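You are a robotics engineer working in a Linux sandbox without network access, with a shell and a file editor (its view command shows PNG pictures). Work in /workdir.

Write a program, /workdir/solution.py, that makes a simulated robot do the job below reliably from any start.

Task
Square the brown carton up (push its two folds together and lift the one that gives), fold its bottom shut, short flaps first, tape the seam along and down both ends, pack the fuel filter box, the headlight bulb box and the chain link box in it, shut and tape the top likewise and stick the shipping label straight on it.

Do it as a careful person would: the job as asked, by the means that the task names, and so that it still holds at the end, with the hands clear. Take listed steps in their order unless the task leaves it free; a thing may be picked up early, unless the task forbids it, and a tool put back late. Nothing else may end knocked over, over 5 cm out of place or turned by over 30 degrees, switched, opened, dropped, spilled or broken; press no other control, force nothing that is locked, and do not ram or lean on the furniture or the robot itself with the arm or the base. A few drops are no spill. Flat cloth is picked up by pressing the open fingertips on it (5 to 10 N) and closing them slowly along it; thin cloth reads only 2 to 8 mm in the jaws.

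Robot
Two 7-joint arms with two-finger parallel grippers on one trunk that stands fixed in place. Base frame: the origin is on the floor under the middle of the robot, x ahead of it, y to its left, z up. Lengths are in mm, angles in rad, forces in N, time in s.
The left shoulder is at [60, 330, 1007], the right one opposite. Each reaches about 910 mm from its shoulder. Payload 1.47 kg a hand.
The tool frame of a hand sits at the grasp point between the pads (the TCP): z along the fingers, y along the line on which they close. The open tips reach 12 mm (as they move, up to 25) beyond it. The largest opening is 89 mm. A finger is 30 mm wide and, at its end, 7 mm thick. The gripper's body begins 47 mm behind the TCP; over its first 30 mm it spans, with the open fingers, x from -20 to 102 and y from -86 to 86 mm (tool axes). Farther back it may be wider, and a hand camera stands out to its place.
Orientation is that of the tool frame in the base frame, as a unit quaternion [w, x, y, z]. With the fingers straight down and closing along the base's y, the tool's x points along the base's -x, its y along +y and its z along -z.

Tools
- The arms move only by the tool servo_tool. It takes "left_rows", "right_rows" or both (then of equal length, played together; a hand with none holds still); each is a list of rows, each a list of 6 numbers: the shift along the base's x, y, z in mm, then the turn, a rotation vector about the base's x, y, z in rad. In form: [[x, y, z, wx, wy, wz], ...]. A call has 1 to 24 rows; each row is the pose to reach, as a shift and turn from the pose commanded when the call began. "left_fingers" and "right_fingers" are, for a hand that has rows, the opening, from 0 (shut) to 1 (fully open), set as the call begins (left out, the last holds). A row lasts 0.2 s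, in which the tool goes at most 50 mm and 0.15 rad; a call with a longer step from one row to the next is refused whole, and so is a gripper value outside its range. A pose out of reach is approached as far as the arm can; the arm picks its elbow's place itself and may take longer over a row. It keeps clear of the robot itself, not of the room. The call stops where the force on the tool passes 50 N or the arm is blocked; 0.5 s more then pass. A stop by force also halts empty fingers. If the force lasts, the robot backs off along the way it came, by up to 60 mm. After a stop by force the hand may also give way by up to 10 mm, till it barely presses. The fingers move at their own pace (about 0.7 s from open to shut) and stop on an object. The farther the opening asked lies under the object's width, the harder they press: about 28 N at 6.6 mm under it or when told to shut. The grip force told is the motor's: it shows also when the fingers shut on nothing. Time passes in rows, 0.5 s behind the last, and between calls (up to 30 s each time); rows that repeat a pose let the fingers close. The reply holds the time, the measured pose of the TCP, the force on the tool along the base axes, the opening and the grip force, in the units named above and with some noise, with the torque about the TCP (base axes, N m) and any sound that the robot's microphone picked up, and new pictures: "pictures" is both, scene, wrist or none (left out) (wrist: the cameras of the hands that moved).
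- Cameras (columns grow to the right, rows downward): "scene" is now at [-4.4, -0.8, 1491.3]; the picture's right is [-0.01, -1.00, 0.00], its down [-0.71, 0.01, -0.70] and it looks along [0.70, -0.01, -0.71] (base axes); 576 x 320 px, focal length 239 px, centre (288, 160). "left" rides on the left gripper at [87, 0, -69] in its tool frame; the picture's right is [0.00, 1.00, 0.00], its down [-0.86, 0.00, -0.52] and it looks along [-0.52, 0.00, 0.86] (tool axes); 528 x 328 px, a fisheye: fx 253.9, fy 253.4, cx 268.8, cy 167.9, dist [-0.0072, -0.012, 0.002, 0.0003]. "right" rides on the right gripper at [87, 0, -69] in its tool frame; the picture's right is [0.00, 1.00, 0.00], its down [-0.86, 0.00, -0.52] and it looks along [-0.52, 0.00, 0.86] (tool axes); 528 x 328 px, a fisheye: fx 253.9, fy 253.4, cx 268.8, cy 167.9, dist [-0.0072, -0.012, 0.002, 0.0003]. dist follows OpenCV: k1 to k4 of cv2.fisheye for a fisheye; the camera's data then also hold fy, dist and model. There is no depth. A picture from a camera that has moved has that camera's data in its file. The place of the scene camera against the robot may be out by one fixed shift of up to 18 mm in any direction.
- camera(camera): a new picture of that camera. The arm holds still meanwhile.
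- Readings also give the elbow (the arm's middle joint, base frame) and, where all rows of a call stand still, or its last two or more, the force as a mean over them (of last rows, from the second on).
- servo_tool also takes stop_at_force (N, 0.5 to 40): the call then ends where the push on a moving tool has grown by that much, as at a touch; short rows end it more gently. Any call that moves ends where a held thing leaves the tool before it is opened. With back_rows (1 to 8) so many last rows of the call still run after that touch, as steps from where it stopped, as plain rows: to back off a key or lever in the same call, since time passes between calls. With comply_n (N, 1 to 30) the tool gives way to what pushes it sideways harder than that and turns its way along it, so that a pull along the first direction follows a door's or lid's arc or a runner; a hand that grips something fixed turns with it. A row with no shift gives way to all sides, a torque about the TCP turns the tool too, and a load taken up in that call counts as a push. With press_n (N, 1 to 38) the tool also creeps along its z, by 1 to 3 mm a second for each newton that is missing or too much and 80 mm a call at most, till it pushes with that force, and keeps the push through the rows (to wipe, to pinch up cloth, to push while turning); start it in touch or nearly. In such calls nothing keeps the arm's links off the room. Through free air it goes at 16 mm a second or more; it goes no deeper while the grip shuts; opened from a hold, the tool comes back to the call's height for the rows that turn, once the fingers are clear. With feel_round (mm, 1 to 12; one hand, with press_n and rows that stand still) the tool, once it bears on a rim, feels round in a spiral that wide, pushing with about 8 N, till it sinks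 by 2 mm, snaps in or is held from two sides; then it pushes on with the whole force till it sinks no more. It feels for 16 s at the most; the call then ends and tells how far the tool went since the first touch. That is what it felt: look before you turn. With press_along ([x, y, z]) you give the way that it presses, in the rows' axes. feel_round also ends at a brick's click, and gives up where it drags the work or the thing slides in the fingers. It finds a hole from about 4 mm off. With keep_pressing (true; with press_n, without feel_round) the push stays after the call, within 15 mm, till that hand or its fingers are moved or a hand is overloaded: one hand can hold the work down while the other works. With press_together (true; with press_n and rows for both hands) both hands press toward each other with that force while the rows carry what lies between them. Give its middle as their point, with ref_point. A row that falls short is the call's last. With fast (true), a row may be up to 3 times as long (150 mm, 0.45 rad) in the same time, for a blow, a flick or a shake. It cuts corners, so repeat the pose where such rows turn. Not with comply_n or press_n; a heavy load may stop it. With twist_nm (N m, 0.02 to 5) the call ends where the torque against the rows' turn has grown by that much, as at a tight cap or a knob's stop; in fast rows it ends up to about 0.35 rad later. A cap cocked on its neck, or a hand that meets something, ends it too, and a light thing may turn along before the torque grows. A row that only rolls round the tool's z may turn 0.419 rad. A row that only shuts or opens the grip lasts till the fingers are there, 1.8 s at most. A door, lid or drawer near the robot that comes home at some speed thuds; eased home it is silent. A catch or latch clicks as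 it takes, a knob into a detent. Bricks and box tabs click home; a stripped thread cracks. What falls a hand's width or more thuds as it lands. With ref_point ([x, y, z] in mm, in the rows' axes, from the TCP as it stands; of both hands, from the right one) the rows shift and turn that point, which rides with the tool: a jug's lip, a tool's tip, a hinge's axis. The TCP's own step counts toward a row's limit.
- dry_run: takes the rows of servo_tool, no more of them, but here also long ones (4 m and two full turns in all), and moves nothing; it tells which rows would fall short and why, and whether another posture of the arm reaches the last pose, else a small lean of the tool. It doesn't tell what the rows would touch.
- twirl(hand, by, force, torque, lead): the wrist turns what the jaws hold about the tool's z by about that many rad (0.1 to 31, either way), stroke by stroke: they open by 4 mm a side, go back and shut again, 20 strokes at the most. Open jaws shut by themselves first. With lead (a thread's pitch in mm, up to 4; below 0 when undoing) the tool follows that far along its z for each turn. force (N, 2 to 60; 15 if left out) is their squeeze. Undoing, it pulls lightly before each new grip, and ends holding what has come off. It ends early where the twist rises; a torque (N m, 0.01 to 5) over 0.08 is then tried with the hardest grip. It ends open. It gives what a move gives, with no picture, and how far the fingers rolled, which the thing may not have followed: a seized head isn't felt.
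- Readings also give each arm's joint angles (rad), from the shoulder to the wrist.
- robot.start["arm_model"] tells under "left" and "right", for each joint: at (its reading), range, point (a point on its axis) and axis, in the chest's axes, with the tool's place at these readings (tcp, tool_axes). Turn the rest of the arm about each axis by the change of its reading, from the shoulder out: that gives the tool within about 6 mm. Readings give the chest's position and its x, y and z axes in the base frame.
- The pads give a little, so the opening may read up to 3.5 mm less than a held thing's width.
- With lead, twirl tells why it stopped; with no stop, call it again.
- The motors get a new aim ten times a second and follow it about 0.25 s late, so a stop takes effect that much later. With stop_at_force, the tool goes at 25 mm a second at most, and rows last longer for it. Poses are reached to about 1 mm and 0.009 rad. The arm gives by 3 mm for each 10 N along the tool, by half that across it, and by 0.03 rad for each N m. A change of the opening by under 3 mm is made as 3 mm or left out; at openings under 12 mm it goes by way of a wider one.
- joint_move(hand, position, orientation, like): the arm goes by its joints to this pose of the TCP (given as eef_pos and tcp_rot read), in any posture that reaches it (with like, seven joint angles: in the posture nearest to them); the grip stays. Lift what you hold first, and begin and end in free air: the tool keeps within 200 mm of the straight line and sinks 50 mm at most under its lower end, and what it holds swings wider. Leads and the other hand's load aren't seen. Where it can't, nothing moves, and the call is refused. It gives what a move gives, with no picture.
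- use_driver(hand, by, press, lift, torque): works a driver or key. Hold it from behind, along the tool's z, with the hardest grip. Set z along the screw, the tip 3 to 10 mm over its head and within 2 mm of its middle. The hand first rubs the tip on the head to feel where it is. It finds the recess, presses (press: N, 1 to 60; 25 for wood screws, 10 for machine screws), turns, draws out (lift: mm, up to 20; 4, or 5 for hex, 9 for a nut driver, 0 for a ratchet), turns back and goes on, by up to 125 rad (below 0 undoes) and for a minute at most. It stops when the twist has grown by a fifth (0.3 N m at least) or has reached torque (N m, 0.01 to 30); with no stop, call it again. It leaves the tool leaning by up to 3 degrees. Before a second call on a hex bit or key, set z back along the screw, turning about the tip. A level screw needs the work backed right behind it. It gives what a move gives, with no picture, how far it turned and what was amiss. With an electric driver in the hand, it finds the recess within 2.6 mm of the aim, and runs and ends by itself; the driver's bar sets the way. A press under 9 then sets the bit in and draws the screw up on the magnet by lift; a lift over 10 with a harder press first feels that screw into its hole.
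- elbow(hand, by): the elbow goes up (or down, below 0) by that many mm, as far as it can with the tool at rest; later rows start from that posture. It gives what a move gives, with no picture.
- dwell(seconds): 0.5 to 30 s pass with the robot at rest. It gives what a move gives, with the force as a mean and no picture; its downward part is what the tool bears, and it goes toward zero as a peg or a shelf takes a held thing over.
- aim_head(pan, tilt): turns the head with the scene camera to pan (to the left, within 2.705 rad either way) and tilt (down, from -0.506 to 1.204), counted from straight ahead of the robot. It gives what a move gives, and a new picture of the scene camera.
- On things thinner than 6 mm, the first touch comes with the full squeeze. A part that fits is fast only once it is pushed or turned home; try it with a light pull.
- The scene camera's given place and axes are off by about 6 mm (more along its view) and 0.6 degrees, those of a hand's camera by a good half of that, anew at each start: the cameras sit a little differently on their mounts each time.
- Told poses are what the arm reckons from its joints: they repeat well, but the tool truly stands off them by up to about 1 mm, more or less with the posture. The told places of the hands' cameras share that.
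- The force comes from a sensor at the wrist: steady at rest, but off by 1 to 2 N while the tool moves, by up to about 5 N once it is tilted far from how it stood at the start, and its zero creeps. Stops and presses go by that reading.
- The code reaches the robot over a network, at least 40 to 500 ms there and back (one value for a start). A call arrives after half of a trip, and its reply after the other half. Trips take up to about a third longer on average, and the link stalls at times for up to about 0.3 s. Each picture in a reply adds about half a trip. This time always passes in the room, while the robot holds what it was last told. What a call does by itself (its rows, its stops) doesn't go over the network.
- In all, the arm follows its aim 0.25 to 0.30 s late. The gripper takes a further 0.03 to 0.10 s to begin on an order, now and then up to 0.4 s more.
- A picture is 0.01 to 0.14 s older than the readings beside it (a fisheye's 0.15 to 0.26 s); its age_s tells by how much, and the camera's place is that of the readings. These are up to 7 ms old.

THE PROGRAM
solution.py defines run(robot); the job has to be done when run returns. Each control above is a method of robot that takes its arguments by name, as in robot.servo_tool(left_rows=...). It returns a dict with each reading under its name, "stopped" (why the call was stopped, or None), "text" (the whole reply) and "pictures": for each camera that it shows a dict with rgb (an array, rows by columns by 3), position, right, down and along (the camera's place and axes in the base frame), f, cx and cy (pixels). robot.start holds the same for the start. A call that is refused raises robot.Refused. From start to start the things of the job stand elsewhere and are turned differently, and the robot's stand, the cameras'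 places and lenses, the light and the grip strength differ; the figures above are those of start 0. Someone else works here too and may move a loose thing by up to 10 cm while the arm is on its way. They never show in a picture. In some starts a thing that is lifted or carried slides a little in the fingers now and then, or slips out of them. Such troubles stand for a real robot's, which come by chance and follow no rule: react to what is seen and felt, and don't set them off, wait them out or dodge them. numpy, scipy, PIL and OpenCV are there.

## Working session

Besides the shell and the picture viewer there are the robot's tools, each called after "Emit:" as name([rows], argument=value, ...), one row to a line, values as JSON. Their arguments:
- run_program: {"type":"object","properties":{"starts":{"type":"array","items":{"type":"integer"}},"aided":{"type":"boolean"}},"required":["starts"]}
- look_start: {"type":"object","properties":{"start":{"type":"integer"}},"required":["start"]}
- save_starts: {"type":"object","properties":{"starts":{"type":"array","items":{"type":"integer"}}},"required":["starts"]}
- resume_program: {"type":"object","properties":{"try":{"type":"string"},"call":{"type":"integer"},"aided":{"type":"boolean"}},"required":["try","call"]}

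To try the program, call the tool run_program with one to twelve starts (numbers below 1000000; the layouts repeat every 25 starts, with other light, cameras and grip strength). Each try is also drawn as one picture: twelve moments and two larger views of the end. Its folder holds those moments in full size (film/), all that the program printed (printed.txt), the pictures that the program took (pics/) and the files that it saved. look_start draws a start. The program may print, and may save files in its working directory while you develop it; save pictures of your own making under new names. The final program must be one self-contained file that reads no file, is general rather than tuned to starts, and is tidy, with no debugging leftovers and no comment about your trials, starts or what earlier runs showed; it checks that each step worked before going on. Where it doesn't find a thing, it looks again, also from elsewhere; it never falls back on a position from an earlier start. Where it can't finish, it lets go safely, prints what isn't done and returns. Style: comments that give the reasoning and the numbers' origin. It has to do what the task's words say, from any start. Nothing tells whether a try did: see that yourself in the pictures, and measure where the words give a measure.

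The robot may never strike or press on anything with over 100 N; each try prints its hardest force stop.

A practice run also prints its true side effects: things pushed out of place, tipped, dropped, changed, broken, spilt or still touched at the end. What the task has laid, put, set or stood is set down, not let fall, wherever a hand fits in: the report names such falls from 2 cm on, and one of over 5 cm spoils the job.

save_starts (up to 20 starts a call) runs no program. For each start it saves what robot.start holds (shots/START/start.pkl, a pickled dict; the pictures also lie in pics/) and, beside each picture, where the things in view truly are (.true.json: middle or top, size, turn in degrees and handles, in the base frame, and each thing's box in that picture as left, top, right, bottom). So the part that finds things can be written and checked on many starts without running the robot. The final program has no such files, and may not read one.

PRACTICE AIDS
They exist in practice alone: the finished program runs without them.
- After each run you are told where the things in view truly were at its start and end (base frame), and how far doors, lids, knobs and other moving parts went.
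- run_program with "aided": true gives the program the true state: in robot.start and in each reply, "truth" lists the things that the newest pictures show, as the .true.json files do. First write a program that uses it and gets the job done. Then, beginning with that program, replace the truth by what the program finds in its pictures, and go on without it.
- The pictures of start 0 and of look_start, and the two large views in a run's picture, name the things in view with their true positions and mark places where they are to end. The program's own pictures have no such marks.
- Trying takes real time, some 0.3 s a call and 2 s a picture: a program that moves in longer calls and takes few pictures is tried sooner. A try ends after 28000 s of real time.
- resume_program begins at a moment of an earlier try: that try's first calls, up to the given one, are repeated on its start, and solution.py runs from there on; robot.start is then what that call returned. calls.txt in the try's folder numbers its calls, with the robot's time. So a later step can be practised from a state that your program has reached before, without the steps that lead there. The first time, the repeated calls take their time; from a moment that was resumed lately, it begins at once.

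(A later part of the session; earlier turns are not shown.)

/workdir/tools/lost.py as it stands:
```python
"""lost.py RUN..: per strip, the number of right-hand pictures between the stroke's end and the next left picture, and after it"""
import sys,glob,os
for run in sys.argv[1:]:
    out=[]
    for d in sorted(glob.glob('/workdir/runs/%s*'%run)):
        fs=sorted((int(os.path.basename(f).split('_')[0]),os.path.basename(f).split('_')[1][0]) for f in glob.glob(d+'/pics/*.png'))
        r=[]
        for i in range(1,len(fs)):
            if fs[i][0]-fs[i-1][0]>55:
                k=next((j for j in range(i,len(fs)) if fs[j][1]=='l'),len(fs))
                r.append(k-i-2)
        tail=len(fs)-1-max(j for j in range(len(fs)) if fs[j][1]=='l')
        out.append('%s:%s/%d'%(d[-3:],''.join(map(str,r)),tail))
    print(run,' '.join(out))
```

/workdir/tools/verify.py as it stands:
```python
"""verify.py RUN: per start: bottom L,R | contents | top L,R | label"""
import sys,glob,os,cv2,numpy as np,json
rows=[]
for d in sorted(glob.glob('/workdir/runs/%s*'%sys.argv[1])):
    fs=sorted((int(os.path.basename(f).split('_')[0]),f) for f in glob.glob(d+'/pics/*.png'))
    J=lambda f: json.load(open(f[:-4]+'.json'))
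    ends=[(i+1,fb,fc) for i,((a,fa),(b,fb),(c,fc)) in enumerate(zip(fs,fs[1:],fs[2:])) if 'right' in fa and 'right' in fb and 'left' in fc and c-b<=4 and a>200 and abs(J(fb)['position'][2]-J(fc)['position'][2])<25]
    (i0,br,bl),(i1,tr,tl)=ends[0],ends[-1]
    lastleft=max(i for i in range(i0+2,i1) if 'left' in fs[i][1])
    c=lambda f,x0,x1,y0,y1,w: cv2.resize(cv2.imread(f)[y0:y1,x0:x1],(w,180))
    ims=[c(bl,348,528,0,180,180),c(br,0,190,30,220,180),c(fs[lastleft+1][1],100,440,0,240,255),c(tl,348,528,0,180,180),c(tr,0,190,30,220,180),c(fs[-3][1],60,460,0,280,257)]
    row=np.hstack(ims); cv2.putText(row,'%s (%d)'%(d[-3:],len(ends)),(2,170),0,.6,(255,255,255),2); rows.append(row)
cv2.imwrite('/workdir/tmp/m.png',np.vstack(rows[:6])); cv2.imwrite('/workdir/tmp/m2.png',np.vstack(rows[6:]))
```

Emit:
run_program(starts=[197,198,199,200,201,203,204,205,206,207,208,209])

```text
start 197: the program ran to its end; ended at 1189 s after 606 calls; force stops 0; side effects: none; picture: runs/079_start197/film.png
truly, at the start (base frame, mm): brown carton middle [486.0, -242.0, 802.0], turned -94.0 degrees; fuel filter box middle [423.0, 0.0, 822.0], turned -162.0 degrees; brown carton inside top [444.0, -239.0, 878.0], turned -94.0 degrees; headlight bulb box middle [409.0, 115.0, 820.0], turned 146.0 degrees; chain link box middle [581.0, 135.0, 814.0], turned 180.0 degrees; shipping label middle [556.0, -19.0, 875.0], turned -98.0 degrees; brown carton back bottom flap middle [390.0, -385.0, 811.0], turned to 0.0 degrees (shut 90.0, open 0.0); label stand middle [574.0, -21.0, 837.0], turned -98.0 degrees; brown carton front bottom flap middle [400.0, -236.0, 802.0], turned to 0.0 degrees (shut 90.0, open 0.0); brown carton left bottom flap middle [406.0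, -206.0, 808.0], turned to 0.0 degrees (shut 90.0, open 0.0); brown carton back wall middle [476.0, -391.0, 811.0], turned to 178.0 degrees (shut 90.0, open 0.0); brown carton left wall middle [489.0, -212.0, 808.0], turned to 2.0 degrees (shut 90.0, open 0.0); brown carton back top flap middle [562.0, -398.0, 811.0], turned to 0.0 degrees (shut 90.0, open 0.0); brown carton left top flap middle [571.0, -218.0, 808.0], turned to 0.0 degrees (shut 90.0, open 0.0); brown carton front top flap middle [573.0, -248.0, 802.0], turned to 0.0 degrees (shut 90.0, open 0.0)
truly, at the end (base frame, mm): brown carton middle [525.0, -210.0, 850.0], turned -91.0 degrees; shipping label middle [482.0, -210.0, 900.0], turned 179.0 degrees; label stand middle [574.0, -21.0, 837.0], turned -98.0 degrees; red tape gun middle [532.0, -631.0, 829.0], turned 6.0 degrees; brown carton left wall middle [449.0, -102.0, 850.0], turned to 89.8 degrees (shut 90.0, open 0.0); brown carton left top flap middle [449.0, -140.0, 894.0], turned to 89.7 degrees (shut 90.0, open 0.0); brown carton front top flap middle [487.0, -209.0, 898.0], turned to 90.0 degrees (shut 90.0, open 0.0); brown carton left bottom flap middle [449.0, -140.0, 805.0], turned to 89.7 degrees (shut 90.0, open 0.0); brown carton back top flap middle [410.0, -209.0, 898.0], turned to 89.9 degrees (shut 90.0, open 0.0); brown carton right wall middle [447.0, -316.0, 850.0], turned to 89.8 degrees (shut 90.0, open 0.0); brown carton right top flap middle [448.0, -278.0, 894.0], turned to 89.7 degrees (shut 90.0, open 0.0); brown carton back wall middle [371.0, -208.0, 850.0], turned to 90.2 degrees (shut 90.0, open 0.0)
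truly, parts that move: brown carton back bottom flap turns from 90 (shut) to 0 (open) degrees: 0 at the start, 0 to 90.3 on the way, 90 at the end; brown carton front bottom flap turns from 90 (shut) to 0 (open) degrees: 0 at the start, 0 to 90.3 on the way, 90 at the end; brown carton left bottom flap turns from 90 (shut) to 0 (open) degrees: 0 at the start, 0 to 90.2 on the way, 89.7 at the end; brown carton back wall turns from 90 (shut) to 0 (open) degrees: 178 at the start, 45 to 178 on the way, 90.2 at the end; brown carton left wall turns from 90 (shut) to 0 (open) degrees: 2 at the start, 2 to 135 on the way, 89.8 at the end; brown carton back top flap turns from 90 (shut) to 0 (open) degrees: 0 at the start, -1.3 to 90.3 on the way, 89.9 at the end; brown carton left top flap turns from 90 (shut) to 0 (open) degrees: 0 at the start, 0 to 90 on the way, 89.7 at the end; brown carton front top flap turns from 90 (shut) to 0 (open) degrees: 0 at the start, -1.4 to 90.3 on the way, 90 at the end
Could not pack the headlight bulb box: the jaws missed the headlight bulb box
The carton is packed, taped and labelled.

start 198: the program ran to its end; ended at 1364 s after 625 calls; force stops 0; side effects: none; picture: runs/079_start198/film.png
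truly, at the start (base frame, mm): brown carton middle [561.0, -171.0, 802.0], turned -88.0 degrees; fuel filter box middle [504.0, 35.0, 822.0], turned -80.0 degrees; brown carton inside top [519.0, -172.0, 878.0], turned -88.0 degrees; headlight bulb box middle [528.0, 128.0, 820.0], turned 176.0 degrees; chain link box middle [550.0, 283.0, 814.0], turned 93.0 degrees; shipping label middle [671.0, 113.0, 875.0], turned -95.0 degrees; brown carton left bottom flap middle [478.0, -144.0, 808.0], turned to 0.0 degrees (shut 90.0, open 0.0); brown carton front bottom flap middle [475.0, -174.0, 802.0], turned to 0.0 degrees (shut 90.0, open 0.0); brown carton back bottom flap middle [480.0, -324.0, 811.0], turned to 0.0 degrees (shut 90.0, open 0.0); brown carton left wall middle [560.0, -141.0, 808.0], turned to 2.0 degrees (shut 90.0, open 0.0); brown carton back wall middle [566.0, -321.0, 811.0], turned to 178.0 degrees (shut 90.0, open 0.0); brown carton left top flap middle [643.0, -138.0, 808.0], turned to 0.0 degrees (shut 90.0, open 0.0); brown carton front top flap middle [648.0, -168.0, 802.0], turned to 0.0 degrees (shut 90.0, open 0.0); brown carton back top flap middle [652.0, -318.0, 811.0], turned to 0.0 degrees (shut 90.0, open 0.0); label stand middle [689.0, 111.0, 837.0], turned -95.0 degrees
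truly, at the end (base frame, mm): brown carton middle [585.0, -182.0, 850.0], turned -91.0 degrees; shipping label middle [541.0, -181.0, 900.0], turned 179.0 degrees; label stand middle [689.0, 111.0, 837.0], turned -95.0 degrees; brown carton left wall middle [510.0, -74.0, 850.0], turned to 89.9 degrees (shut 90.0, open 0.0); red tape gun middle [607.0, -528.0, 829.0], turned 17.0 degrees; brown carton front top flap middle [547.0, -181.0, 898.0], turned to 89.9 degrees (shut 90.0, open 0.0); brown carton back top flap middle [470.0, -180.0, 898.0], turned to 89.8 degrees (shut 90.0, open 0.0); brown carton left bottom flap middle [510.0, -112.0, 805.0], turned to 89.7 degrees (shut 90.0, open 0.0); brown carton right wall middle [506.0, -288.0, 850.0], turned to 89.9 degrees (shut 90.0, open 0.0); brown carton right top flap middle [507.0, -249.0, 894.0], turned to 89.7 degrees (shut 90.0, open 0.0); brown carton back wall middle [432.0, -180.0, 850.0], turned to 90.1 degrees (shut 90.0, open 0.0)
truly, parts that move: brown carton left bottom flap turns from 90 (shut) to 0 (open) degrees: 0 at the start, 0 to 90 on the way, 89.7 at the end; brown carton front bottom flap turns from 90 (shut) to 0 (open) degrees: 0 at the start, 0 to 90.3 on the way, 90 at the end; brown carton back bottom flap turns from 90 (shut) to 0 (open) degrees: 0 at the start, 0 to 90.3 on the way, 90 at the end; brown carton left wall turns from 90 (shut) to 0 (open) degrees: 2 at the start, 2 to 135 on the way, 89.9 at the end; brown carton back wall turns from 90 (shut) to 0 (open) degrees: 178 at the start, 45 to 178 on the way, 90.1 at the end; brown carton left top flap turns from 90 (shut) to 0 (open) degrees: 0 at the start, 0 to 90 on the way, 89.7 at the end; brown carton front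 top flap turns from 90 (shut) to 0 (open) degrees: 0 at the start, -1 to 90.3 on the way, 89.9 at the end; brown carton back top flap turns from 90 (shut) to 0 (open) degrees: 0 at the start, -0.8 to 90.3 on the way, 89.8 at the end
Could not pack the fuel filter box: the jaws missed the fuel filter box
The carton is packed, taped and labelled.

start 199: the program ran to its end; ended at 1348 s after 598 calls; force stops 0; side effects: none; picture: runs/079_start199/film.png
truly, at the start (base frame, mm): brown carton middle [496.0, -234.0, 802.0], turned -85.0 degrees; fuel filter box middle [739.0, -45.0, 822.0], turned 151.0 degrees; brown carton inside top [454.0, -238.0, 879.0], turned -85.0 degrees; headlight bulb box middle [541.0, 228.0, 820.0], turned 42.0 degrees; chain link box middle [418.0, 6.0, 814.0], turned -129.0 degrees; shipping label middle [558.0, -2.0, 875.0], turned -87.0 degrees; brown carton back wall middle [509.0, -384.0, 811.0], turned to 178.0 degrees (shut 90.0, open 0.0); brown carton back bottom flap middle [423.0, -391.0, 811.0], turned to 0.0 degrees (shut 90.0, open 0.0); brown carton back top flap middle [595.0, -376.0, 811.0], turned to 0.0 degrees (shut 90.0, open 0.0); brown carton front bottom flap middle [410.0, -242.0, 802.0], turned to -0.0 degrees (shut 90.0, open 0.0); brown carton left bottom flap middle [411.0, -212.0, 808.0], turned to 0.0 degrees (shut 90.0, open 0.0); brown carton left wall middle [493.0, -204.0, 808.0], turned to 2.0 degrees (shut 90.0, open 0.0); red tape gun middle [565.0, -555.0, 829.0], turned 2.0 degrees; brown carton front top flap middle [582.0, -227.0, 802.0], turned to -0.0 degrees (shut 90.0, open 0.0); brown carton left top flap middle [575.0, -197.0, 808.0], turned to 0.0 degrees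 (shut 90.0, open 0.0); label stand middle [575.0, -1.0, 837.0], turned -87.0 degrees
truly, at the end (base frame, mm): brown carton middle [537.0, -209.0, 850.0], turned -90.0 degrees; shipping label middle [489.0, -209.0, 900.0], turned -179.0 degrees; label stand middle [575.0, -1.0, 837.0], turned -87.0 degrees; red tape gun middle [559.0, -555.0, 829.0], turned 1.0 degrees; brown carton left wall middle [460.0, -104.0, 850.0], turned to 89.0 degrees (shut 90.0, open 0.0); brown carton left top flap middle [460.0, -142.0, 894.0], turned to 89.7 degrees (shut 90.0, open 0.0); brown carton right wall middle [460.0, -317.0, 850.0], turned to 89.0 degrees (shut 90.0, open 0.0); brown carton right top flap middle [459.0, -279.0, 894.0], turned to 89.7 degrees (shut 90.0, open 0.0); brown carton front top flap middle [498.0, -209.0, 898.0], turned to 89.9 degrees (shut 90.0, open 0.0); brown carton back top flap middle [421.0, -212.0, 898.0], turned to 89.8 degrees (shut 90.0, open 0.0); brown carton back wall middle [383.0, -212.0, 850.0], turned to 91.0 degrees (shut 90.0, open 0.0)
truly, parts that move: brown carton back wall turns from 90 (shut) to 0 (open) degrees: 178 at the start, 45 to 178 on the way, 91 at the end; brown carton back bottom flap turns from 90 (shut) to 0 (open) degrees: 0 at the start, 0 to 90.3 on the way, 90 at the end; brown carton back top flap turns from 90 (shut) to 0 (open) degrees: 0 at the start, -1.1 to 90.3 on the way, 89.8 at the end; brown carton front bottom flap turns from 90 (shut) to 0 (open) degrees: -0 at the start, -0 to 90.3 on the way, 90 at the end; brown carton left bottom flap turns from 90 (shut) to 0 (open) degrees: 0 at the start, 0 to 90 on the way, 89.7 at the end; brown carton left wall turns from 90 (shut) to 0 (open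) degrees: 2 at the start, 2 to 135 on the way, 89 at the end; brown carton front top flap turns from 90 (shut) to 0 (open) degrees: -0 at the start, -1.1 to 90.3 on the way, 89.9 at the end; brown carton left top flap turns from 90 (shut) to 0 (open) degrees: 0 at the start, 0 to 90 on the way, 89.7 at the end
The carton is packed, taped and labelled.

start 200: the program ran to its end; ended at 1123 s after 640 calls; force stops 0; side effects: none; picture: runs/079_start200/film.png
truly, at the start (base frame, mm): brown carton middle [658.0, -162.0, 802.0], turned -97.0 degrees; fuel filter box middle [599.0, 229.0, 822.0], turned 31.0 degrees; brown carton inside top [616.0, -157.0, 878.0], turned -97.0 degrees; headlight bulb box middle [574.0, 91.0, 820.0], turned 75.0 degrees; chain link box middle [738.0, 246.0, 814.0], turned -139.0 degrees; shipping label middle [673.0, 78.0, 875.0], turned -91.0 degrees; brown carton front bottom flap middle [572.0, -152.0, 802.0], turned to 0.0 degrees (shut 90.0, open 0.0); brown carton left bottom flap middle [580.0, -122.0, 808.0], turned to 0.0 degrees (shut 90.0, open 0.0); brown carton back bottom flap middle [554.0, -300.0, 811.0], turned to 0.0 degrees (shut 90.0, open 0.0); brown carton left wall middle [662.0, -133.0, 808.0], turned to 2.0 degrees (shut 90.0, open 0.0); brown carton back wall middle [639.0, -311.0, 811.0], turned to 178.0 degrees (shut 90.0, open 0.0)
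truly, at the end (base frame, mm): brown carton middle [628.0, -179.0, 850.0], turned -90.0 degrees; shipping label middle [583.0, -177.0, 900.0], turned 180.0 degrees; brown carton left top flap middle [552.0, -110.0, 894.0], turned to 89.7 degrees (shut 90.0, open 0.0); label stand middle [691.0, 78.0, 837.0], turned -91.0 degrees; brown carton left wall middle [552.0, -72.0, 850.0], turned to 89.4 degrees (shut 90.0, open 0.0); red tape gun middle [668.0, -566.0, 829.0], turned 22.0 degrees; brown carton back top flap middle [512.0, -179.0, 898.0], turned to 89.9 degrees (shut 90.0, open 0.0); brown carton front top flap middle [589.0, -178.0, 898.0], turned to 90.0 degrees (shut 90.0, open 0.0); brown carton back wall middle [474.0, -179.0, 850.0], turned to 90.6 degrees (shut 90.0, open 0.0); brown carton right wall middle [550.0, -286.0, 850.0], turned to 89.4 degrees (shut 90.0, open 0.0); brown carton right top flap middle [550.0, -247.0, 894.0], turned to 89.7 degrees (shut 90.0, open 0.0)
truly, parts that move: brown carton front bottom flap turns from 90 (shut) to 0 (open) degrees: 0 at the start, 0 to 90.3 on the way, 90 at the end; brown carton left bottom flap turns from 90 (shut) to 0 (open) degrees: 0 at the start, 0 to 90 on the way, 89.7 at the end; brown carton back bottom flap turns from 90 (shut) to 0 (open) degrees: 0 at the start, 0 to 90.3 on the way, 90 at the end; brown carton left wall turns from 90 (shut) to 0 (open) degrees: 2 at the start, 2 to 135 on the way, 89.4 at the end; brown carton back wall turns from 90 (shut) to 0 (open) degrees: 178 at the start, 45 to 178 on the way, 90.6 at the end; brown carton back top flap turns from 90 (shut) to 0 (open) degrees: 0 at the start, -0.3 to 90.3 on the way, 89.9 at the end; brown carton left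 top flap turns from 90 (shut) to 0 (open) degrees: 0 at the start, 0 to 90 on the way, 89.7 at the end; brown carton front top flap turns from 90 (shut) to 0 (open) degrees: 0 at the start, -0.7 to 90.3 on the way, 90 at the end
Could not free the right hand: the right hand has lost its load
The carton is packed, taped and labelled.

start 201: the program ran to its end; ended at 1259 s after 570 calls; force stops 0; side effects: none; picture: runs/079_start201/film.png
truly, at the start (base frame, mm): brown carton middle [596.0, -174.0, 802.0], turned -115.0 degrees; fuel filter box middle [482.0, 37.0, 822.0], turned -139.0 degrees; brown carton inside top [558.0, -157.0, 878.0], turned -115.0 degrees; headlight bulb box middle [470.0, 201.0, 820.0], turned -16.0 degrees; chain link box middle [681.0, 206.0, 814.0], turned -151.0 degrees; shipping label middle [655.0, 67.0, 875.0], turned -78.0 degrees; brown carton back bottom flap middle [454.0, -274.0, 811.0], turned to 0.0 degrees (shut 90.0, open 0.0); brown carton front bottom flap middle [517.0, -138.0, 802.0], turned to 0.0 degrees (shut 90.0, open 0.0); brown carton left bottom flap middle [534.0, -112.0, 808.0], turned to 0.0 degrees (shut 90.0, open 0.0); brown carton back wall middle [533.0, -310.0, 811.0], turned to 178.0 degrees (shut 90.0, open 0.0); brown carton left wall middle [608.0, -147.0, 808.0], turned to 2.0 degrees (shut 90.0, open 0.0); brown carton back top flap middle [611.0, -347.0, 811.0], turned to 0.0 degrees (shut 90.0, open 0.0); brown carton front top flap middle [674.0, -211.0, 802.0], turned to 0.0 degrees (shut 90.0, open 0.0); brown carton left top flap middle [683.0, -182.0, 808.0], turned to 0.0 degrees (shut 90.0, open 0.0)
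truly, at the end (base frame, mm): brown carton middle [585.0, -190.0, 850.0], turned -90.0 degrees; shipping label middle [543.0, -190.0, 900.0], turned -179.0 degrees; label stand middle [673.0, 71.0, 837.0], turned -78.0 degrees; brown carton left top flap middle [508.0, -122.0, 894.0], turned to 89.7 degrees (shut 90.0, open 0.0); brown carton left wall middle [508.0, -84.0, 850.0], turned to 89.7 degrees (shut 90.0, open 0.0); red tape gun middle [640.0, -561.0, 829.0], turned 11.0 degrees; brown carton front top flap middle [547.0, -190.0, 898.0], turned to 89.9 degrees (shut 90.0, open 0.0); brown carton back top flap middle [470.0, -191.0, 898.0], turned to 89.9 degrees (shut 90.0, open 0.0); brown carton right wall middle [509.0, -298.0, 850.0], turned to 89.7 degrees (shut 90.0, open 0.0); brown carton right top flap middle [508.0, -260.0, 894.0], turned to 89.7 degrees (shut 90.0, open 0.0); brown carton back wall middle [431.0, -191.0, 850.0], turned to 90.3 degrees (shut 90.0, open 0.0)
truly, parts that move: brown carton back bottom flap turns from 90 (shut) to 0 (open) degrees: 0 at the start, 0 to 90.3 on the way, 90 at the end; brown carton front bottom flap turns from 90 (shut) to 0 (open) degrees: 0 at the start, 0 to 90.3 on the way, 90 at the end; brown carton left bottom flap turns from 90 (shut) to 0 (open) degrees: 0 at the start, 0 to 90 on the way, 89.7 at the end; brown carton back wall turns from 90 (shut) to 0 (open) degrees: 178 at the start, 45 to 178 on the way, 90.3 at the end; brown carton left wall turns from 90 (shut) to 0 (open) degrees: 2 at the start, 2 to 135 on the way, 89.7 at the end; brown carton back top flap turns from 90 (shut) to 0 (open) degrees: 0 at the start, -0.8 to 90.3 on the way, 89.9 at the end; brown carton front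 top flap turns from 90 (shut) to 0 (open) degrees: 0 at the start, -0.6 to 90.3 on the way, 89.9 at the end; brown carton left top flap turns from 90 (shut) to 0 (open) degrees: 0 at the start, 0 to 90 on the way, 89.7 at the end
The carton is packed, taped and labelled.

start 203: the program ran to its end; ended at 1180 s after 627 calls; force stops 0; side effects: none; picture: runs/079_start203/film.png
truly, at the start (base frame, mm): fuel filter box middle [561.0, -47.0, 822.0], turned 6.0 degrees; brown carton inside top [641.0, -180.0, 878.0], turned -93.0 degrees; headlight bulb box middle [510.0, 111.0, 820.0], turned 143.0 degrees; chain link box middle [615.0, 76.0, 814.0], turned 151.0 degrees; shipping label middle [719.0, 104.0, 875.0], turned -88.0 degrees; brown carton back bottom flap middle [588.0, -327.0, 811.0], turned to 0.0 degrees (shut 90.0, open 0.0); brown carton front bottom flap middle [596.0, -177.0, 802.0], turned to 0.0 degrees (shut 90.0, open 0.0); brown carton left bottom flap middle [602.0, -147.0, 808.0], turned to 0.0 degrees (shut 90.0, open 0.0); brown carton back wall middle [674.0, -332.0, 811.0], turned to 178.0 degrees (shut 90.0, open 0.0); brown carton left wall middle [684.0, -152.0, 808.0], turned to 2.0 degrees (shut 90.0, open 0.0)
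truly, at the end (base frame, mm): brown carton middle [629.0, -177.0, 850.0], turned -91.0 degrees; shipping label middle [587.0, -179.0, 900.0], turned -179.0 degrees; brown carton left top flap middle [555.0, -111.0, 894.0], turned to 89.7 degrees (shut 90.0, open 0.0); brown carton left wall middle [553.0, -73.0, 850.0], turned to 87.4 degrees (shut 90.0, open 0.0); red tape gun middle [660.0, -544.0, 829.0], turned 14.0 degrees; label stand middle [737.0, 105.0, 837.0], turned -88.0 degrees; brown carton back top flap middle [513.0, -182.0, 898.0], turned to 89.9 degrees (shut 90.0, open 0.0); brown carton front top flap middle [591.0, -177.0, 898.0], turned to 90.0 degrees (shut 90.0, open 0.0); brown carton right wall middle [550.0, -286.0, 850.0], turned to 87.4 degrees (shut 90.0, open 0.0); brown carton back wall middle [475.0, -182.0, 850.0], turned to 92.6 degrees (shut 90.0, open 0.0); brown carton right top flap middle [550.0, -248.0, 894.0], turned to 89.7 degrees (shut 90.0, open 0.0); brown carton front bottom flap middle [591.0, -177.0, 802.0], turned to 90.0 degrees (shut 90.0, open 0.0)
truly, parts that move: brown carton back bottom flap turns from 90 (shut) to 0 (open) degrees: 0 at the start, 0 to 90.3 on the way, 90 at the end; brown carton front bottom flap turns from 90 (shut) to 0 (open) degrees: 0 at the start, 0 to 90.3 on the way, 90 at the end; brown carton left bottom flap turns from 90 (shut) to 0 (open) degrees: 0 at the start, 0 to 90 on the way, 89.7 at the end; brown carton back wall turns from 90 (shut) to 0 (open) degrees: 178 at the start, 45 to 178 on the way, 92.6 at the end; brown carton left wall turns from 90 (shut) to 0 (open) degrees: 2 at the start, 2 to 135 on the way, 87.4 at the end; brown carton back top flap turns from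 90 (shut) to 0 (open) degrees: 0 at the start, -1.3 to 90.3 on the way, 89.9 at the end; brown carton left top flap turns from 90 (shut) to 0 (open) degrees: 0 at the start, 0 to 90 on the way, 89.7 at the end; brown carton front top flap turns from 90 (shut) to 0 (open) degrees: 0 at the start, -1.3 to 90.3 on the way, 90 at the end
The carton is packed, taped and labelled.

start 204: the program ran to its end; ended at 1106 s after 605 calls; force stops 0; side effects: none; picture: runs/079_start204/film.png
truly, at the start (base frame, mm): fuel filter box middle [557.0, 306.0, 822.0], turned -136.0 degrees; brown carton inside top [548.0, -104.0, 878.0], turned -117.0 degrees; headlight bulb box middle [463.0, 43.0, 820.0], turned -10.0 degrees; chain link box middle [549.0, 84.0, 814.0], turned 83.0 degrees; shipping label middle [646.0, 83.0, 875.0], turned -71.0 degrees; brown carton back bottom flap middle [440.0, -217.0, 811.0], turned to 0.0 degrees (shut 90.0, open 0.0); brown carton right bottom flap middle [430.0, -246.0, 804.0], turned to -0.0 degrees (shut 90.0, open 0.0); brown carton front bottom flap middle [509.0, -84.0, 802.0], turned to 0.0 degrees (shut 90.0, open 0.0); brown carton left bottom flap middle [526.0, -59.0, 808.0], turned to 0.0 degrees (shut 90.0, open 0.0); brown carton back wall middle [517.0, -257.0, 811.0], turned to 178.0 degrees (shut 90.0, open 0.0); label stand middle [663.0, 89.0, 837.0], turned -71.0 degrees; brown carton left wall middle [600.0, -97.0, 808.0], turned to 2.0 degrees (shut 90.0, open 0.0); brown carton back top flap middle [594.0, -296.0, 811.0], turned to 0.0 degrees (shut 90.0, open 0.0); brown carton front top flap middle [663.0, -163.0, 802.0], turned to 0.0 degrees (shut 90.0, open 0.0); brown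 carton left top flap middle [673.0, -134.0, 808.0], turned to 0.0 degrees (shut 90.0, open 0.0)
truly, at the end (base frame, mm): brown carton middle [587.0, -178.0, 850.0], turned -91.0 degrees; brown carton inside top [510.0, -177.0, 808.0], turned -91.0 degrees; shipping label middle [544.0, -180.0, 900.0], turned 180.0 degrees; label stand middle [663.0, 89.0, 837.0], turned -71.0 degrees; brown carton left top flap middle [513.0, -111.0, 894.0], turned to 89.7 degrees (shut 90.0, open 0.0); brown carton left wall middle [512.0, -73.0, 850.0], turned to 87.4 degrees (shut 90.0, open 0.0); red tape gun middle [580.0, -483.0, 829.0], turned 2.0 degrees; brown carton right top flap middle [507.0, -249.0, 894.0], turned to 89.7 degrees (shut 90.0, open 0.0); brown carton right wall middle [508.0, -287.0, 850.0], turned to 87.4 degrees (shut 90.0, open 0.0); brown carton front top flap middle [548.0, -178.0, 898.0], turned to 90.0 degrees (shut 90.0, open 0.0); brown carton back top flap middle [471.0, -183.0, 898.0], turned to 90.0 degrees (shut 90.0, open 0.0); brown carton back wall middle [433.0, -182.0, 850.0], turned to 92.6 degrees (shut 90.0, open 0.0)
truly, parts that move: brown carton back bottom flap turns from 90 (shut) to 0 (open) degrees: 0 at the start, 0 to 90.3 on the way, 90 at the end; brown carton right bottom flap turns from 90 (shut) to 0 (open) degrees: -0 at the start, -0 to 90 on the way, 89.7 at the end; brown carton front bottom flap turns from 90 (shut) to 0 (open) degrees: 0 at the start, 0 to 90.3 on the way, 90 at the end; brown carton left bottom flap turns from 90 (shut) to 0 (open) degrees: 0 at the start, 0 to 90 on the way, 89.7 at the end; brown carton back wall turns from 90 (shut) to 0 (open) degrees: 178 at the start, 45 to 178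 on the way, 92.6 at the end; brown carton left wall turns from 90 (shut) to 0 (open) degrees: 2 at the start, 2 to 135 on the way, 87.4 at the end; brown carton back top flap turns from 90 (shut) to 0 (open) degrees: 0 at the start, -1.1 to 90.3 on the way, 90 at the end; brown carton front top flap turns from 90 (shut) to 0 (open) degrees: 0 at the start, -1.1 to 90.3 on the way, 90 at the end
The carton is packed, taped and labelled.

start 205: the program ran to its end; ended at 1272 s after 613 calls; force stops 0; side effects: none; picture: runs/079_start205/film.png
truly, at the start (base frame, mm): fuel filter box middle [438.0, -33.0, 822.0], turned -86.0 degrees; brown carton inside top [552.0, -222.0, 878.0], turned -103.0 degrees; headlight bulb box middle [535.0, 8.0, 820.0], turned 92.0 degrees; chain link box middle [520.0, 163.0, 814.0], turned -2.0 degrees; shipping label middle [651.0, 123.0, 875.0], turned -110.0 degrees; brown carton front bottom flap middle [509.0, -213.0, 802.0], turned to 0.0 degrees (shut 90.0, open 0.0); brown carton left bottom flap middle [519.0, -184.0, 808.0], turned to 0.0 degrees (shut 90.0, open 0.0); brown carton back bottom flap middle [476.0, -359.0, 811.0], turned to 0.0 degrees (shut 90.0, open 0.0); label stand middle [668.0, 117.0, 837.0], turned -110.0 degrees; brown carton left wall middle [600.0, -202.0, 808.0], turned to 2.0 degrees (shut 90.0, open 0.0); brown carton back wall middle [561.0, -378.0, 811.0], turned to 178.0 degrees (shut 90.0, open 0.0)
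truly, at the end (base frame, mm): brown carton middle [595.0, -210.0, 850.0], turned -91.0 degrees; shipping label middle [551.0, -207.0, 900.0], turned 179.0 degrees; label stand middle [668.0, 117.0, 837.0], turned -110.0 degrees; red tape gun middle [615.0, -582.0, 829.0], turned -5.0 degrees; brown carton left wall middle [520.0, -103.0, 850.0], turned to 89.1 degrees (shut 90.0, open 0.0); brown carton left top flap middle [520.0, -141.0, 894.0], turned to 89.7 degrees (shut 90.0, open 0.0); brown carton right wall middle [516.0, -317.0, 850.0], turned to 89.1 degrees (shut 90.0, open 0.0); brown carton right top flap middle [516.0, -278.0, 894.0], turned to 89.7 degrees (shut 90.0, open 0.0); brown carton front top flap middle [557.0, -210.0, 898.0], turned to 90.0 degrees (shut 90.0, open 0.0); brown carton back top flap middle [479.0, -210.0, 898.0], turned to 89.9 degrees (shut 90.0, open 0.0); brown carton back wall middle [441.0, -209.0, 850.0], turned to 90.9 degrees (shut 90.0, open 0.0)
truly, parts that move: brown carton front bottom flap turns from 90 (shut) to 0 (open) degrees: 0 at the start, 0 to 90.3 on the way, 90 at the end; brown carton left bottom flap turns from 90 (shut) to 0 (open) degrees: 0 at the start, 0 to 90 on the way, 89.7 at the end; brown carton back bottom flap turns from 90 (shut) to 0 (open) degrees: 0 at the start, 0 to 90.3 on the way, 90 at the end; brown carton left wall turns from 90 (shut) to 0 (open) degrees: 2 at the start, 2 to 135 on the way, 89.1 at the end; brown carton back wall turns from 90 (shut) to 0 (open) degrees: 178 at the start, 45 to 178 on the way, 90.9 at the end; brown carton back top flap turns from 90 (shut) to 0 (open) degrees: 0 at the start, -1.1 to 90.3 on the way, 89.9 at the end; brown carton front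 top flap turns from 90 (shut) to 0 (open) degrees: 0 at the start, -1.3 to 90.3 on the way, 90 at the end; brown carton left top flap turns from 90 (shut) to 0 (open) degrees: 0 at the start, 0 to 90 on the way, 89.7 at the end
Could not pack the chain link box: the jaws missed the chain link box
The carton is packed, taped and labelled.

start 206: the program ran to its end; ended at 1108 s after 617 calls; force stops 0; side effects: none; picture: runs/079_start206/film.png
truly, at the start (base frame, mm): brown carton middle [441.0, -175.0, 802.0], turned -86.0 degrees; fuel filter box middle [438.0, 32.0, 822.0], turned -36.0 degrees; brown carton inside top [399.0, -178.0, 878.0], turned -86.0 degrees; headlight bulb box middle [487.0, 199.0, 820.0], turned -63.0 degrees; chain link box middle [584.0, 283.0, 814.0], turned 147.0 degrees; shipping label middle [597.0, 61.0, 875.0], turned -98.0 degrees; brown carton left bottom flap middle [357.0, -150.0, 808.0], turned to 0.0 degrees (shut 90.0, open 0.0); brown carton front bottom flap middle [355.0, -181.0, 802.0], turned to 0.0 degrees (shut 90.0, open 0.0); brown carton left wall middle [439.0, -145.0, 808.0], turned to 2.0 degrees (shut 90.0, open 0.0); brown carton back bottom flap middle [364.0, -330.0, 811.0], turned to 0.0 degrees (shut 90.0, open 0.0); brown carton left top flap middle [521.0, -140.0, 808.0], turned to 0.0 degrees (shut 90.0, open 0.0); brown carton front top flap middle [527.0, -170.0, 802.0], turned to 0.0 degrees (shut 90.0, open 0.0); brown carton back wall middle [451.0, -325.0, 811.0], turned to 178.0 degrees (shut 90.0, open 0.0); label stand middle [615.0, 59.0, 837.0], turned -98.0 degrees; brown carton back top flap middle [537.0, -319.0, 811.0], turned to 0.0 degrees (shut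 90.0, open 0.0)
truly, at the end (base frame, mm): brown carton middle [578.0, -192.0, 850.0], turned -92.0 degrees; shipping label middle [535.0, -188.0, 900.0], turned 179.0 degrees; label stand middle [615.0, 59.0, 837.0], turned -98.0 degrees; brown carton left top flap middle [503.0, -121.0, 894.0], turned to 89.7 degrees (shut 90.0, open 0.0); brown carton left wall middle [504.0, -83.0, 850.0], turned to 89.5 degrees (shut 90.0, open 0.0); red tape gun middle [541.0, -518.0, 829.0], turned 12.0 degrees; brown carton right wall middle [498.0, -297.0, 850.0], turned to 89.5 degrees (shut 90.0, open 0.0); brown carton front top flap middle [540.0, -191.0, 898.0], turned to 90.1 degrees (shut 90.0, open 0.0); brown carton left bottom flap middle [503.0, -121.0, 805.0], turned to 89.7 degrees (shut 90.0, open 0.0); brown carton right top flap middle [499.0, -259.0, 894.0], turned to 89.8 degrees (shut 90.0, open 0.0); brown carton back top flap middle [463.0, -189.0, 898.0], turned to 90.0 degrees (shut 90.0, open 0.0); brown carton back wall middle [424.0, -188.0, 850.0], turned to 90.5 degrees (shut 90.0, open 0.0)
truly, parts that move: brown carton left bottom flap turns from 90 (shut) to 0 (open) degrees: 0 at the start, 0 to 90 on the way, 89.7 at the end; brown carton front bottom flap turns from 90 (shut) to 0 (open) degrees: 0 at the start, 0 to 90.3 on the way, 90 at the end; brown carton left wall turns from 90 (shut) to 0 (open) degrees: 2 at the start, 2 to 135 on the way, 89.5 at the end; brown carton back bottom flap turns from 90 (shut) to 0 (open) degrees: 0 at the start, 0 to 90.3 on the way, 90 at the end; brown carton left top flap turns from 90 (shut) to 0 (open) degrees: 0 at the start, 0 to 90 on the way, 89.7 at the end; brown carton front top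 flap turns from 90 (shut) to 0 (open) degrees: 0 at the start, -1.4 to 90.3 on the way, 90.1 at the end; brown carton back wall turns from 90 (shut) to 0 (open) degrees: 178 at the start, 45 to 178 on the way, 90.5 at the end; brown carton back top flap turns from 90 (shut) to 0 (open) degrees: 0 at the start, -1 to 90.3 on the way, 90 at the end
Could not take the tape gun back: the right hand has lost its load
The carton is packed, taped and labelled.

start 207: the program ran to its end; ended at 1161 s after 675 calls; force stops 0; side effects: none; picture: runs/079_start207/film.png
truly, at the start (base frame, mm): fuel filter box middle [661.0, 73.0, 822.0], turned 120.0 degrees; brown carton inside top [608.0, -285.0, 878.0], turned -90.0 degrees; headlight bulb box middle [519.0, -46.0, 820.0], turned -167.0 degrees; chain link box middle [628.0, -64.0, 814.0], turned -168.0 degrees; shipping label middle [722.0, -60.0, 875.0], turned -90.0 degrees; brown carton left bottom flap middle [568.0, -255.0, 808.0], turned to 0.0 degrees (shut 90.0, open 0.0); brown carton front bottom flap middle [564.0, -285.0, 802.0], turned to 0.0 degrees (shut 90.0, open 0.0); brown carton back bottom flap middle [564.0, -435.0, 811.0], turned to 0.0 degrees (shut 90.0, open 0.0); brown carton right bottom flap middle [568.0, -465.0, 804.0], turned to -0.0 degrees (shut 90.0, open 0.0); brown carton left wall middle [650.0, -255.0, 808.0], turned to 2.0 degrees (shut 90.0, open 0.0); label stand middle [740.0, -60.0, 837.0], turned -90.0 degrees; brown carton back wall middle [650.0, -435.0, 811.0], turned to 178.0 degrees (shut 90.0, open 0.0)
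truly, at the end (base frame, mm): brown carton middle [627.0, -209.0, 850.0], turned -91.0 degrees; shipping label middle [584.0, -204.0, 900.0], turned 176.0 degrees; red tape gun middle [655.0, -675.0, 829.0], turned 9.0 degrees; brown carton left wall middle [552.0, -102.0, 850.0], turned to 88.6 degrees (shut 90.0, open 0.0); brown carton left top flap middle [552.0, -140.0, 894.0], turned to 89.7 degrees (shut 90.0, open 0.0); label stand middle [740.0, -60.0, 837.0], turned -90.0 degrees; brown carton back top flap middle [512.0, -210.0, 898.0], turned to 90.0 degrees (shut 90.0, open 0.0); brown carton front top flap middle [589.0, -208.0, 898.0], turned to 90.0 degrees (shut 90.0, open 0.0); brown carton back wall middle [474.0, -209.0, 850.0], turned to 91.4 degrees (shut 90.0, open 0.0); brown carton right top flap middle [549.0, -278.0, 894.0], turned to 89.7 degrees (shut 90.0, open 0.0)
truly, parts that move: brown carton left bottom flap turns from 90 (shut) to 0 (open) degrees: 0 at the start, 0 to 90 on the way, 89.7 at the end; brown carton front bottom flap turns from 90 (shut) to 0 (open) degrees: 0 at the start, 0 to 90.3 on the way, 90 at the end; brown carton back bottom flap turns from 90 (shut) to 0 (open) degrees: 0 at the start, 0 to 90.3 on the way, 90 at the end; brown carton right bottom flap turns from 90 (shut) to 0 (open) degrees: -0 at the start, -0 to 90.7 on the way, 89.7 at the end; brown carton left wall turns from 90 (shut) to 0 (open) degrees: 2 at the start, 2 to 135 on the way, 88.6 at the end; brown carton back wall turns from 90 (shut) to 0 (open) degrees: 178 at the start, 45 to 178 on the way, 91.4 at the end; brown carton back top flap turns from 90 (shut) to 0 (open) degrees: 0 at the start, -1 to 90.3 on the way, 90 at the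 end; brown carton left top flap turns from 90 (shut) to 0 (open) degrees: 0 at the start, 0 to 90 on the way, 89.7 at the end
Could not pack the headlight bulb box: the jaws missed the headlight bulb box
Could not pack the chain link box: the left hand has lost its load
The carton is packed, taped and labelled.

start 208: the program ran to its end; ended at 1176 s after 597 calls; force stops 0; side effects: none; picture: runs/079_start208/film.png
truly, at the start (base frame, mm): brown carton middle [521.0, -246.0, 802.0], turned -80.0 degrees; fuel filter box middle [423.0, -24.0, 822.0], turned 92.0 degrees; brown carton inside top [480.0, -254.0, 878.0], turned -80.0 degrees; headlight bulb box middle [546.0, 152.0, 820.0], turned 146.0 degrees; chain link box middle [512.0, 27.0, 814.0], turned 145.0 degrees; shipping label middle [617.0, -7.0, 875.0], turned -83.0 degrees; brown carton back bottom flap middle [463.0, -409.0, 811.0], turned to 0.0 degrees (shut 90.0, open 0.0); brown carton back wall middle [548.0, -394.0, 811.0], turned to 178.0 degrees (shut 90.0, open 0.0); brown carton front bottom flap middle [436.0, -262.0, 802.0], turned to 0.0 degrees (shut 90.0, open 0.0); brown carton left bottom flap middle [435.0, -231.0, 808.0], turned to 0.0 degrees (shut 90.0, open 0.0); brown carton left wall middle [516.0, -217.0, 808.0], turned to 2.0 degrees (shut 90.0, open 0.0); brown carton back top flap middle [633.0, -378.0, 811.0], turned to 0.0 degrees (shut 90.0, open 0.0); brown carton front top flap middle [606.0, -231.0, 802.0], turned to 0.0 degrees (shut 90.0, open 0.0); brown carton left top flap middle [597.0, -202.0, 808.0], turned to 0.0 degrees (shut 90.0, open 0.0); red tape gun middle [569.0, -595.0, 829.0], turned 16.0 degrees; label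 stand middle [635.0, -4.0, 837.0], turned -83.0 degrees
truly, at the end (base frame, mm): brown carton middle [599.0, -219.0, 850.0], turned -90.0 degrees; shipping label middle [557.0, -220.0, 900.0], turned -178.0 degrees; label stand middle [635.0, -4.0, 837.0], turned -83.0 degrees; red tape gun middle [568.0, -596.0, 829.0], turned 16.0 degrees; brown carton left wall middle [523.0, -114.0, 850.0], turned to 88.6 degrees (shut 90.0, open 0.0); brown carton left top flap middle [523.0, -152.0, 894.0], turned to 89.7 degrees (shut 90.0, open 0.0); brown carton left bottom flap middle [523.0, -152.0, 805.0], turned to 89.7 degrees (shut 90.0, open 0.0); brown carton front top flap middle [561.0, -219.0, 898.0], turned to 90.0 degrees (shut 90.0, open 0.0); brown carton back top flap middle [483.0, -222.0, 898.0], turned to 89.9 degrees (shut 90.0, open 0.0); brown carton right wall middle [521.0, -328.0, 850.0], turned to 88.6 degrees (shut 90.0, open 0.0); brown carton right top flap middle [521.0, -289.0, 894.0], turned to 89.7 degrees (shut 90.0, open 0.0); brown carton back wall middle [445.0, -222.0, 850.0], turned to 91.4 degrees (shut 90.0, open 0.0)
truly, parts that move: brown carton back bottom flap turns from 90 (shut) to 0 (open) degrees: 0 at the start, 0 to 90.3 on the way, 90 at the end; brown carton back wall turns from 90 (shut) to 0 (open) degrees: 178 at the start, 45 to 178 on the way, 91.4 at the end; brown carton front bottom flap turns from 90 (shut) to 0 (open) degrees: 0 at the start, 0 to 90.3 on the way, 90 at the end; brown carton left bottom flap turns from 90 (shut) to 0 (open) degrees: 0 at the start, 0 to 90 on the way, 89.7 at the end; brown carton left wall turns from 90 (shut) to 0 (open) degrees: 2 at the start, 2 to 135 on the way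, 88.6 at the end; brown carton back top flap turns from 90 (shut) to 0 (open) degrees: 0 at the start, -0.7 to 90.3 on the way, 89.9 at the end; brown carton front top flap turns from 90 (shut) to 0 (open) degrees: 0 at the start, -0.8 to 90.3 on the way, 90 at the end; brown carton left top flap turns from 90 (shut) to 0 (open) degrees: 0 at the start, 0 to 90 on the way, 89.7 at the end
The carton is packed, taped and labelled.

start 209: the program ran to its end; ended at 1133 s after 637 calls; force stops 0; side effects: none; picture: runs/079_start209/film.png
truly, at the start (base frame, mm): brown carton middle [578.0, -283.0, 802.0], turned -101.0 degrees; fuel filter box middle [416.0, -186.0, 822.0], turned 96.0 degrees; brown carton inside top [537.0, -275.0, 879.0], turned -101.0 degrees; headlight bulb box middle [439.0, 32.0, 820.0], turned -156.0 degrees; chain link box middle [444.0, 187.0, 814.0], turned -115.0 degrees; shipping label middle [590.0, 61.0, 875.0], turned -112.0 degrees; label stand middle [607.0, 55.0, 837.0], turned -112.0 degrees; brown carton back bottom flap middle [466.0, -414.0, 811.0], turned to 0.0 degrees (shut 90.0, open 0.0); brown carton front bottom flap middle [493.0, -267.0, 802.0], turned to -0.0 degrees (shut 90.0, open 0.0); brown carton left bottom flap middle [503.0, -238.0, 808.0], turned to 0.0 degrees (shut 90.0, open 0.0); brown carton back wall middle [551.0, -430.0, 811.0], turned to 178.0 degrees (shut 90.0, open 0.0); brown carton left wall middle [584.0, -253.0, 808.0], turned to 2.0 degrees (shut 90.0, open 0.0); brown carton left top flap middle [665.0, -268.0, 808.0], turned to 0.0 degrees (shut 90.0, open 0.0); brown carton back top flap middle [635.0, -446.0, 811.0], turned to 0.0 degrees (shut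 90.0, open 0.0); brown carton front top flap middle [663.0, -299.0, 802.0], turned to -0.0 degrees (shut 90.0, open 0.0)
truly, at the end (base frame, mm): brown carton middle [566.0, -180.0, 850.0], turned -91.0 degrees; shipping label middle [523.0, -181.0, 900.0], turned 180.0 degrees; label stand middle [607.0, 55.0, 837.0], turned -112.0 degrees; brown carton left top flap middle [491.0, -112.0, 894.0], turned to 89.7 degrees (shut 90.0, open 0.0); brown carton left wall middle [491.0, -73.0, 850.0], turned to 89.1 degrees (shut 90.0, open 0.0); red tape gun middle [555.0, -649.0, 829.0], turned 0.0 degrees; brown carton front top flap middle [528.0, -180.0, 898.0], turned to 90.0 degrees (shut 90.0, open 0.0); brown carton back top flap middle [451.0, -181.0, 898.0], turned to 90.0 degrees (shut 90.0, open 0.0); brown carton back wall middle [413.0, -180.0, 850.0], turned to 90.9 degrees (shut 90.0, open 0.0); brown carton right top flap middle [488.0, -249.0, 894.0], turned to 89.7 degrees (shut 90.0, open 0.0); brown carton right wall middle [488.0, -287.0, 850.0], turned to 89.1 degrees (shut 90.0, open 0.0)
truly, parts that move: brown carton back bottom flap turns from 90 (shut) to 0 (open) degrees: 0 at the start, 0 to 90.3 on the way, 90 at the end; brown carton front bottom flap turns from 90 (shut) to 0 (open) degrees: -0 at the start, -0 to 90.3 on the way, 90 at the end; brown carton left bottom flap turns from 90 (shut) to 0 (open) degrees: 0 at the start, 0 to 90 on the way, 89.7 at the end; brown carton back wall turns from 90 (shut) to 0 (open) degrees: 178 at the start, 45 to 178 on the way, 90.9 at the end; brown carton left wall turns from 90 (shut) to 0 (open) degrees: 2 at the start, 2 to 135 on the way, 89.1 at the end; brown carton left top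 flap turns from 90 (shut) to 0 (open) degrees: 0 at the start, 0 to 90 on the way, 89.7 at the end; brown carton back top flap turns from 90 (shut) to 0 (open) degrees: 0 at the start, -1.2 to 90.3 on the way, 90 at the end; brown carton front top flap turns from 90 (shut) to 0 (open) degrees: -0 at the start, -1.3 to 90.3 on the way, 90 at the end
Could not pack the headlight bulb box: the fingers met something above the headlight bulb box
The carton is packed, taped and labelled.
```

```bash
cd /workdir; python3 tools/verify.py 079; cp tmp/m.png tmp/v1.png; cp tmp/m2.png tmp/v2.png; python3 tools/lost.py 079; for s in 197 198 205 207 209; do echo $s: $(ls runs/079_start$s/pics/*.png | xargs -n1 basename | sed -E 's/_(.).*/\1/' | sort -n | awk '$0+0>340 && $0+0<540' | tr '\n' ' '); done
```

```text
079 197:44/4 198:44/4 199:44/4 200:44/6 201:44/4 203:44/4 204:44/4 205:44/4 206:43/8 207:44/4 208:44/4 209:44/4
197: 349r 352r 359l 365l 380r 383r 389l 400r 406l 409l 412l 419l 433r 437r 443l 449l 464r 467r 489r 495r 499r 506r 511r 514r
198: 347r 350r 368r 371r 378l 388r 394l 398l 401l 407l 423r 426r 432l 439l 453r 457r 463l 469l 484r 487r 509r 515r 519r 526r 531r 534r
205: 341r 344r 350l 356l 368l 374l 389r 392r 399l 405l 420r 423r 429l 440r 446l 449l 452l 458l 473r 476r 498r 504r 509r 515r 520r 523r
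207: 341r 343r 349r 367r 370r 389r 392r 398l 404l 419r 422r 429l 439r 445l 448l 451l 458l 472r 476r 482l 488l 495r 502l 505l 508l 514l 529r 532r
209: 359r 362r 380r 383r 389l 396l 411r 414r 420l 429r 435l 438l 441l 447l 462r 465r 472l 478l 494r 497r 520r 526r 530r 536r
```

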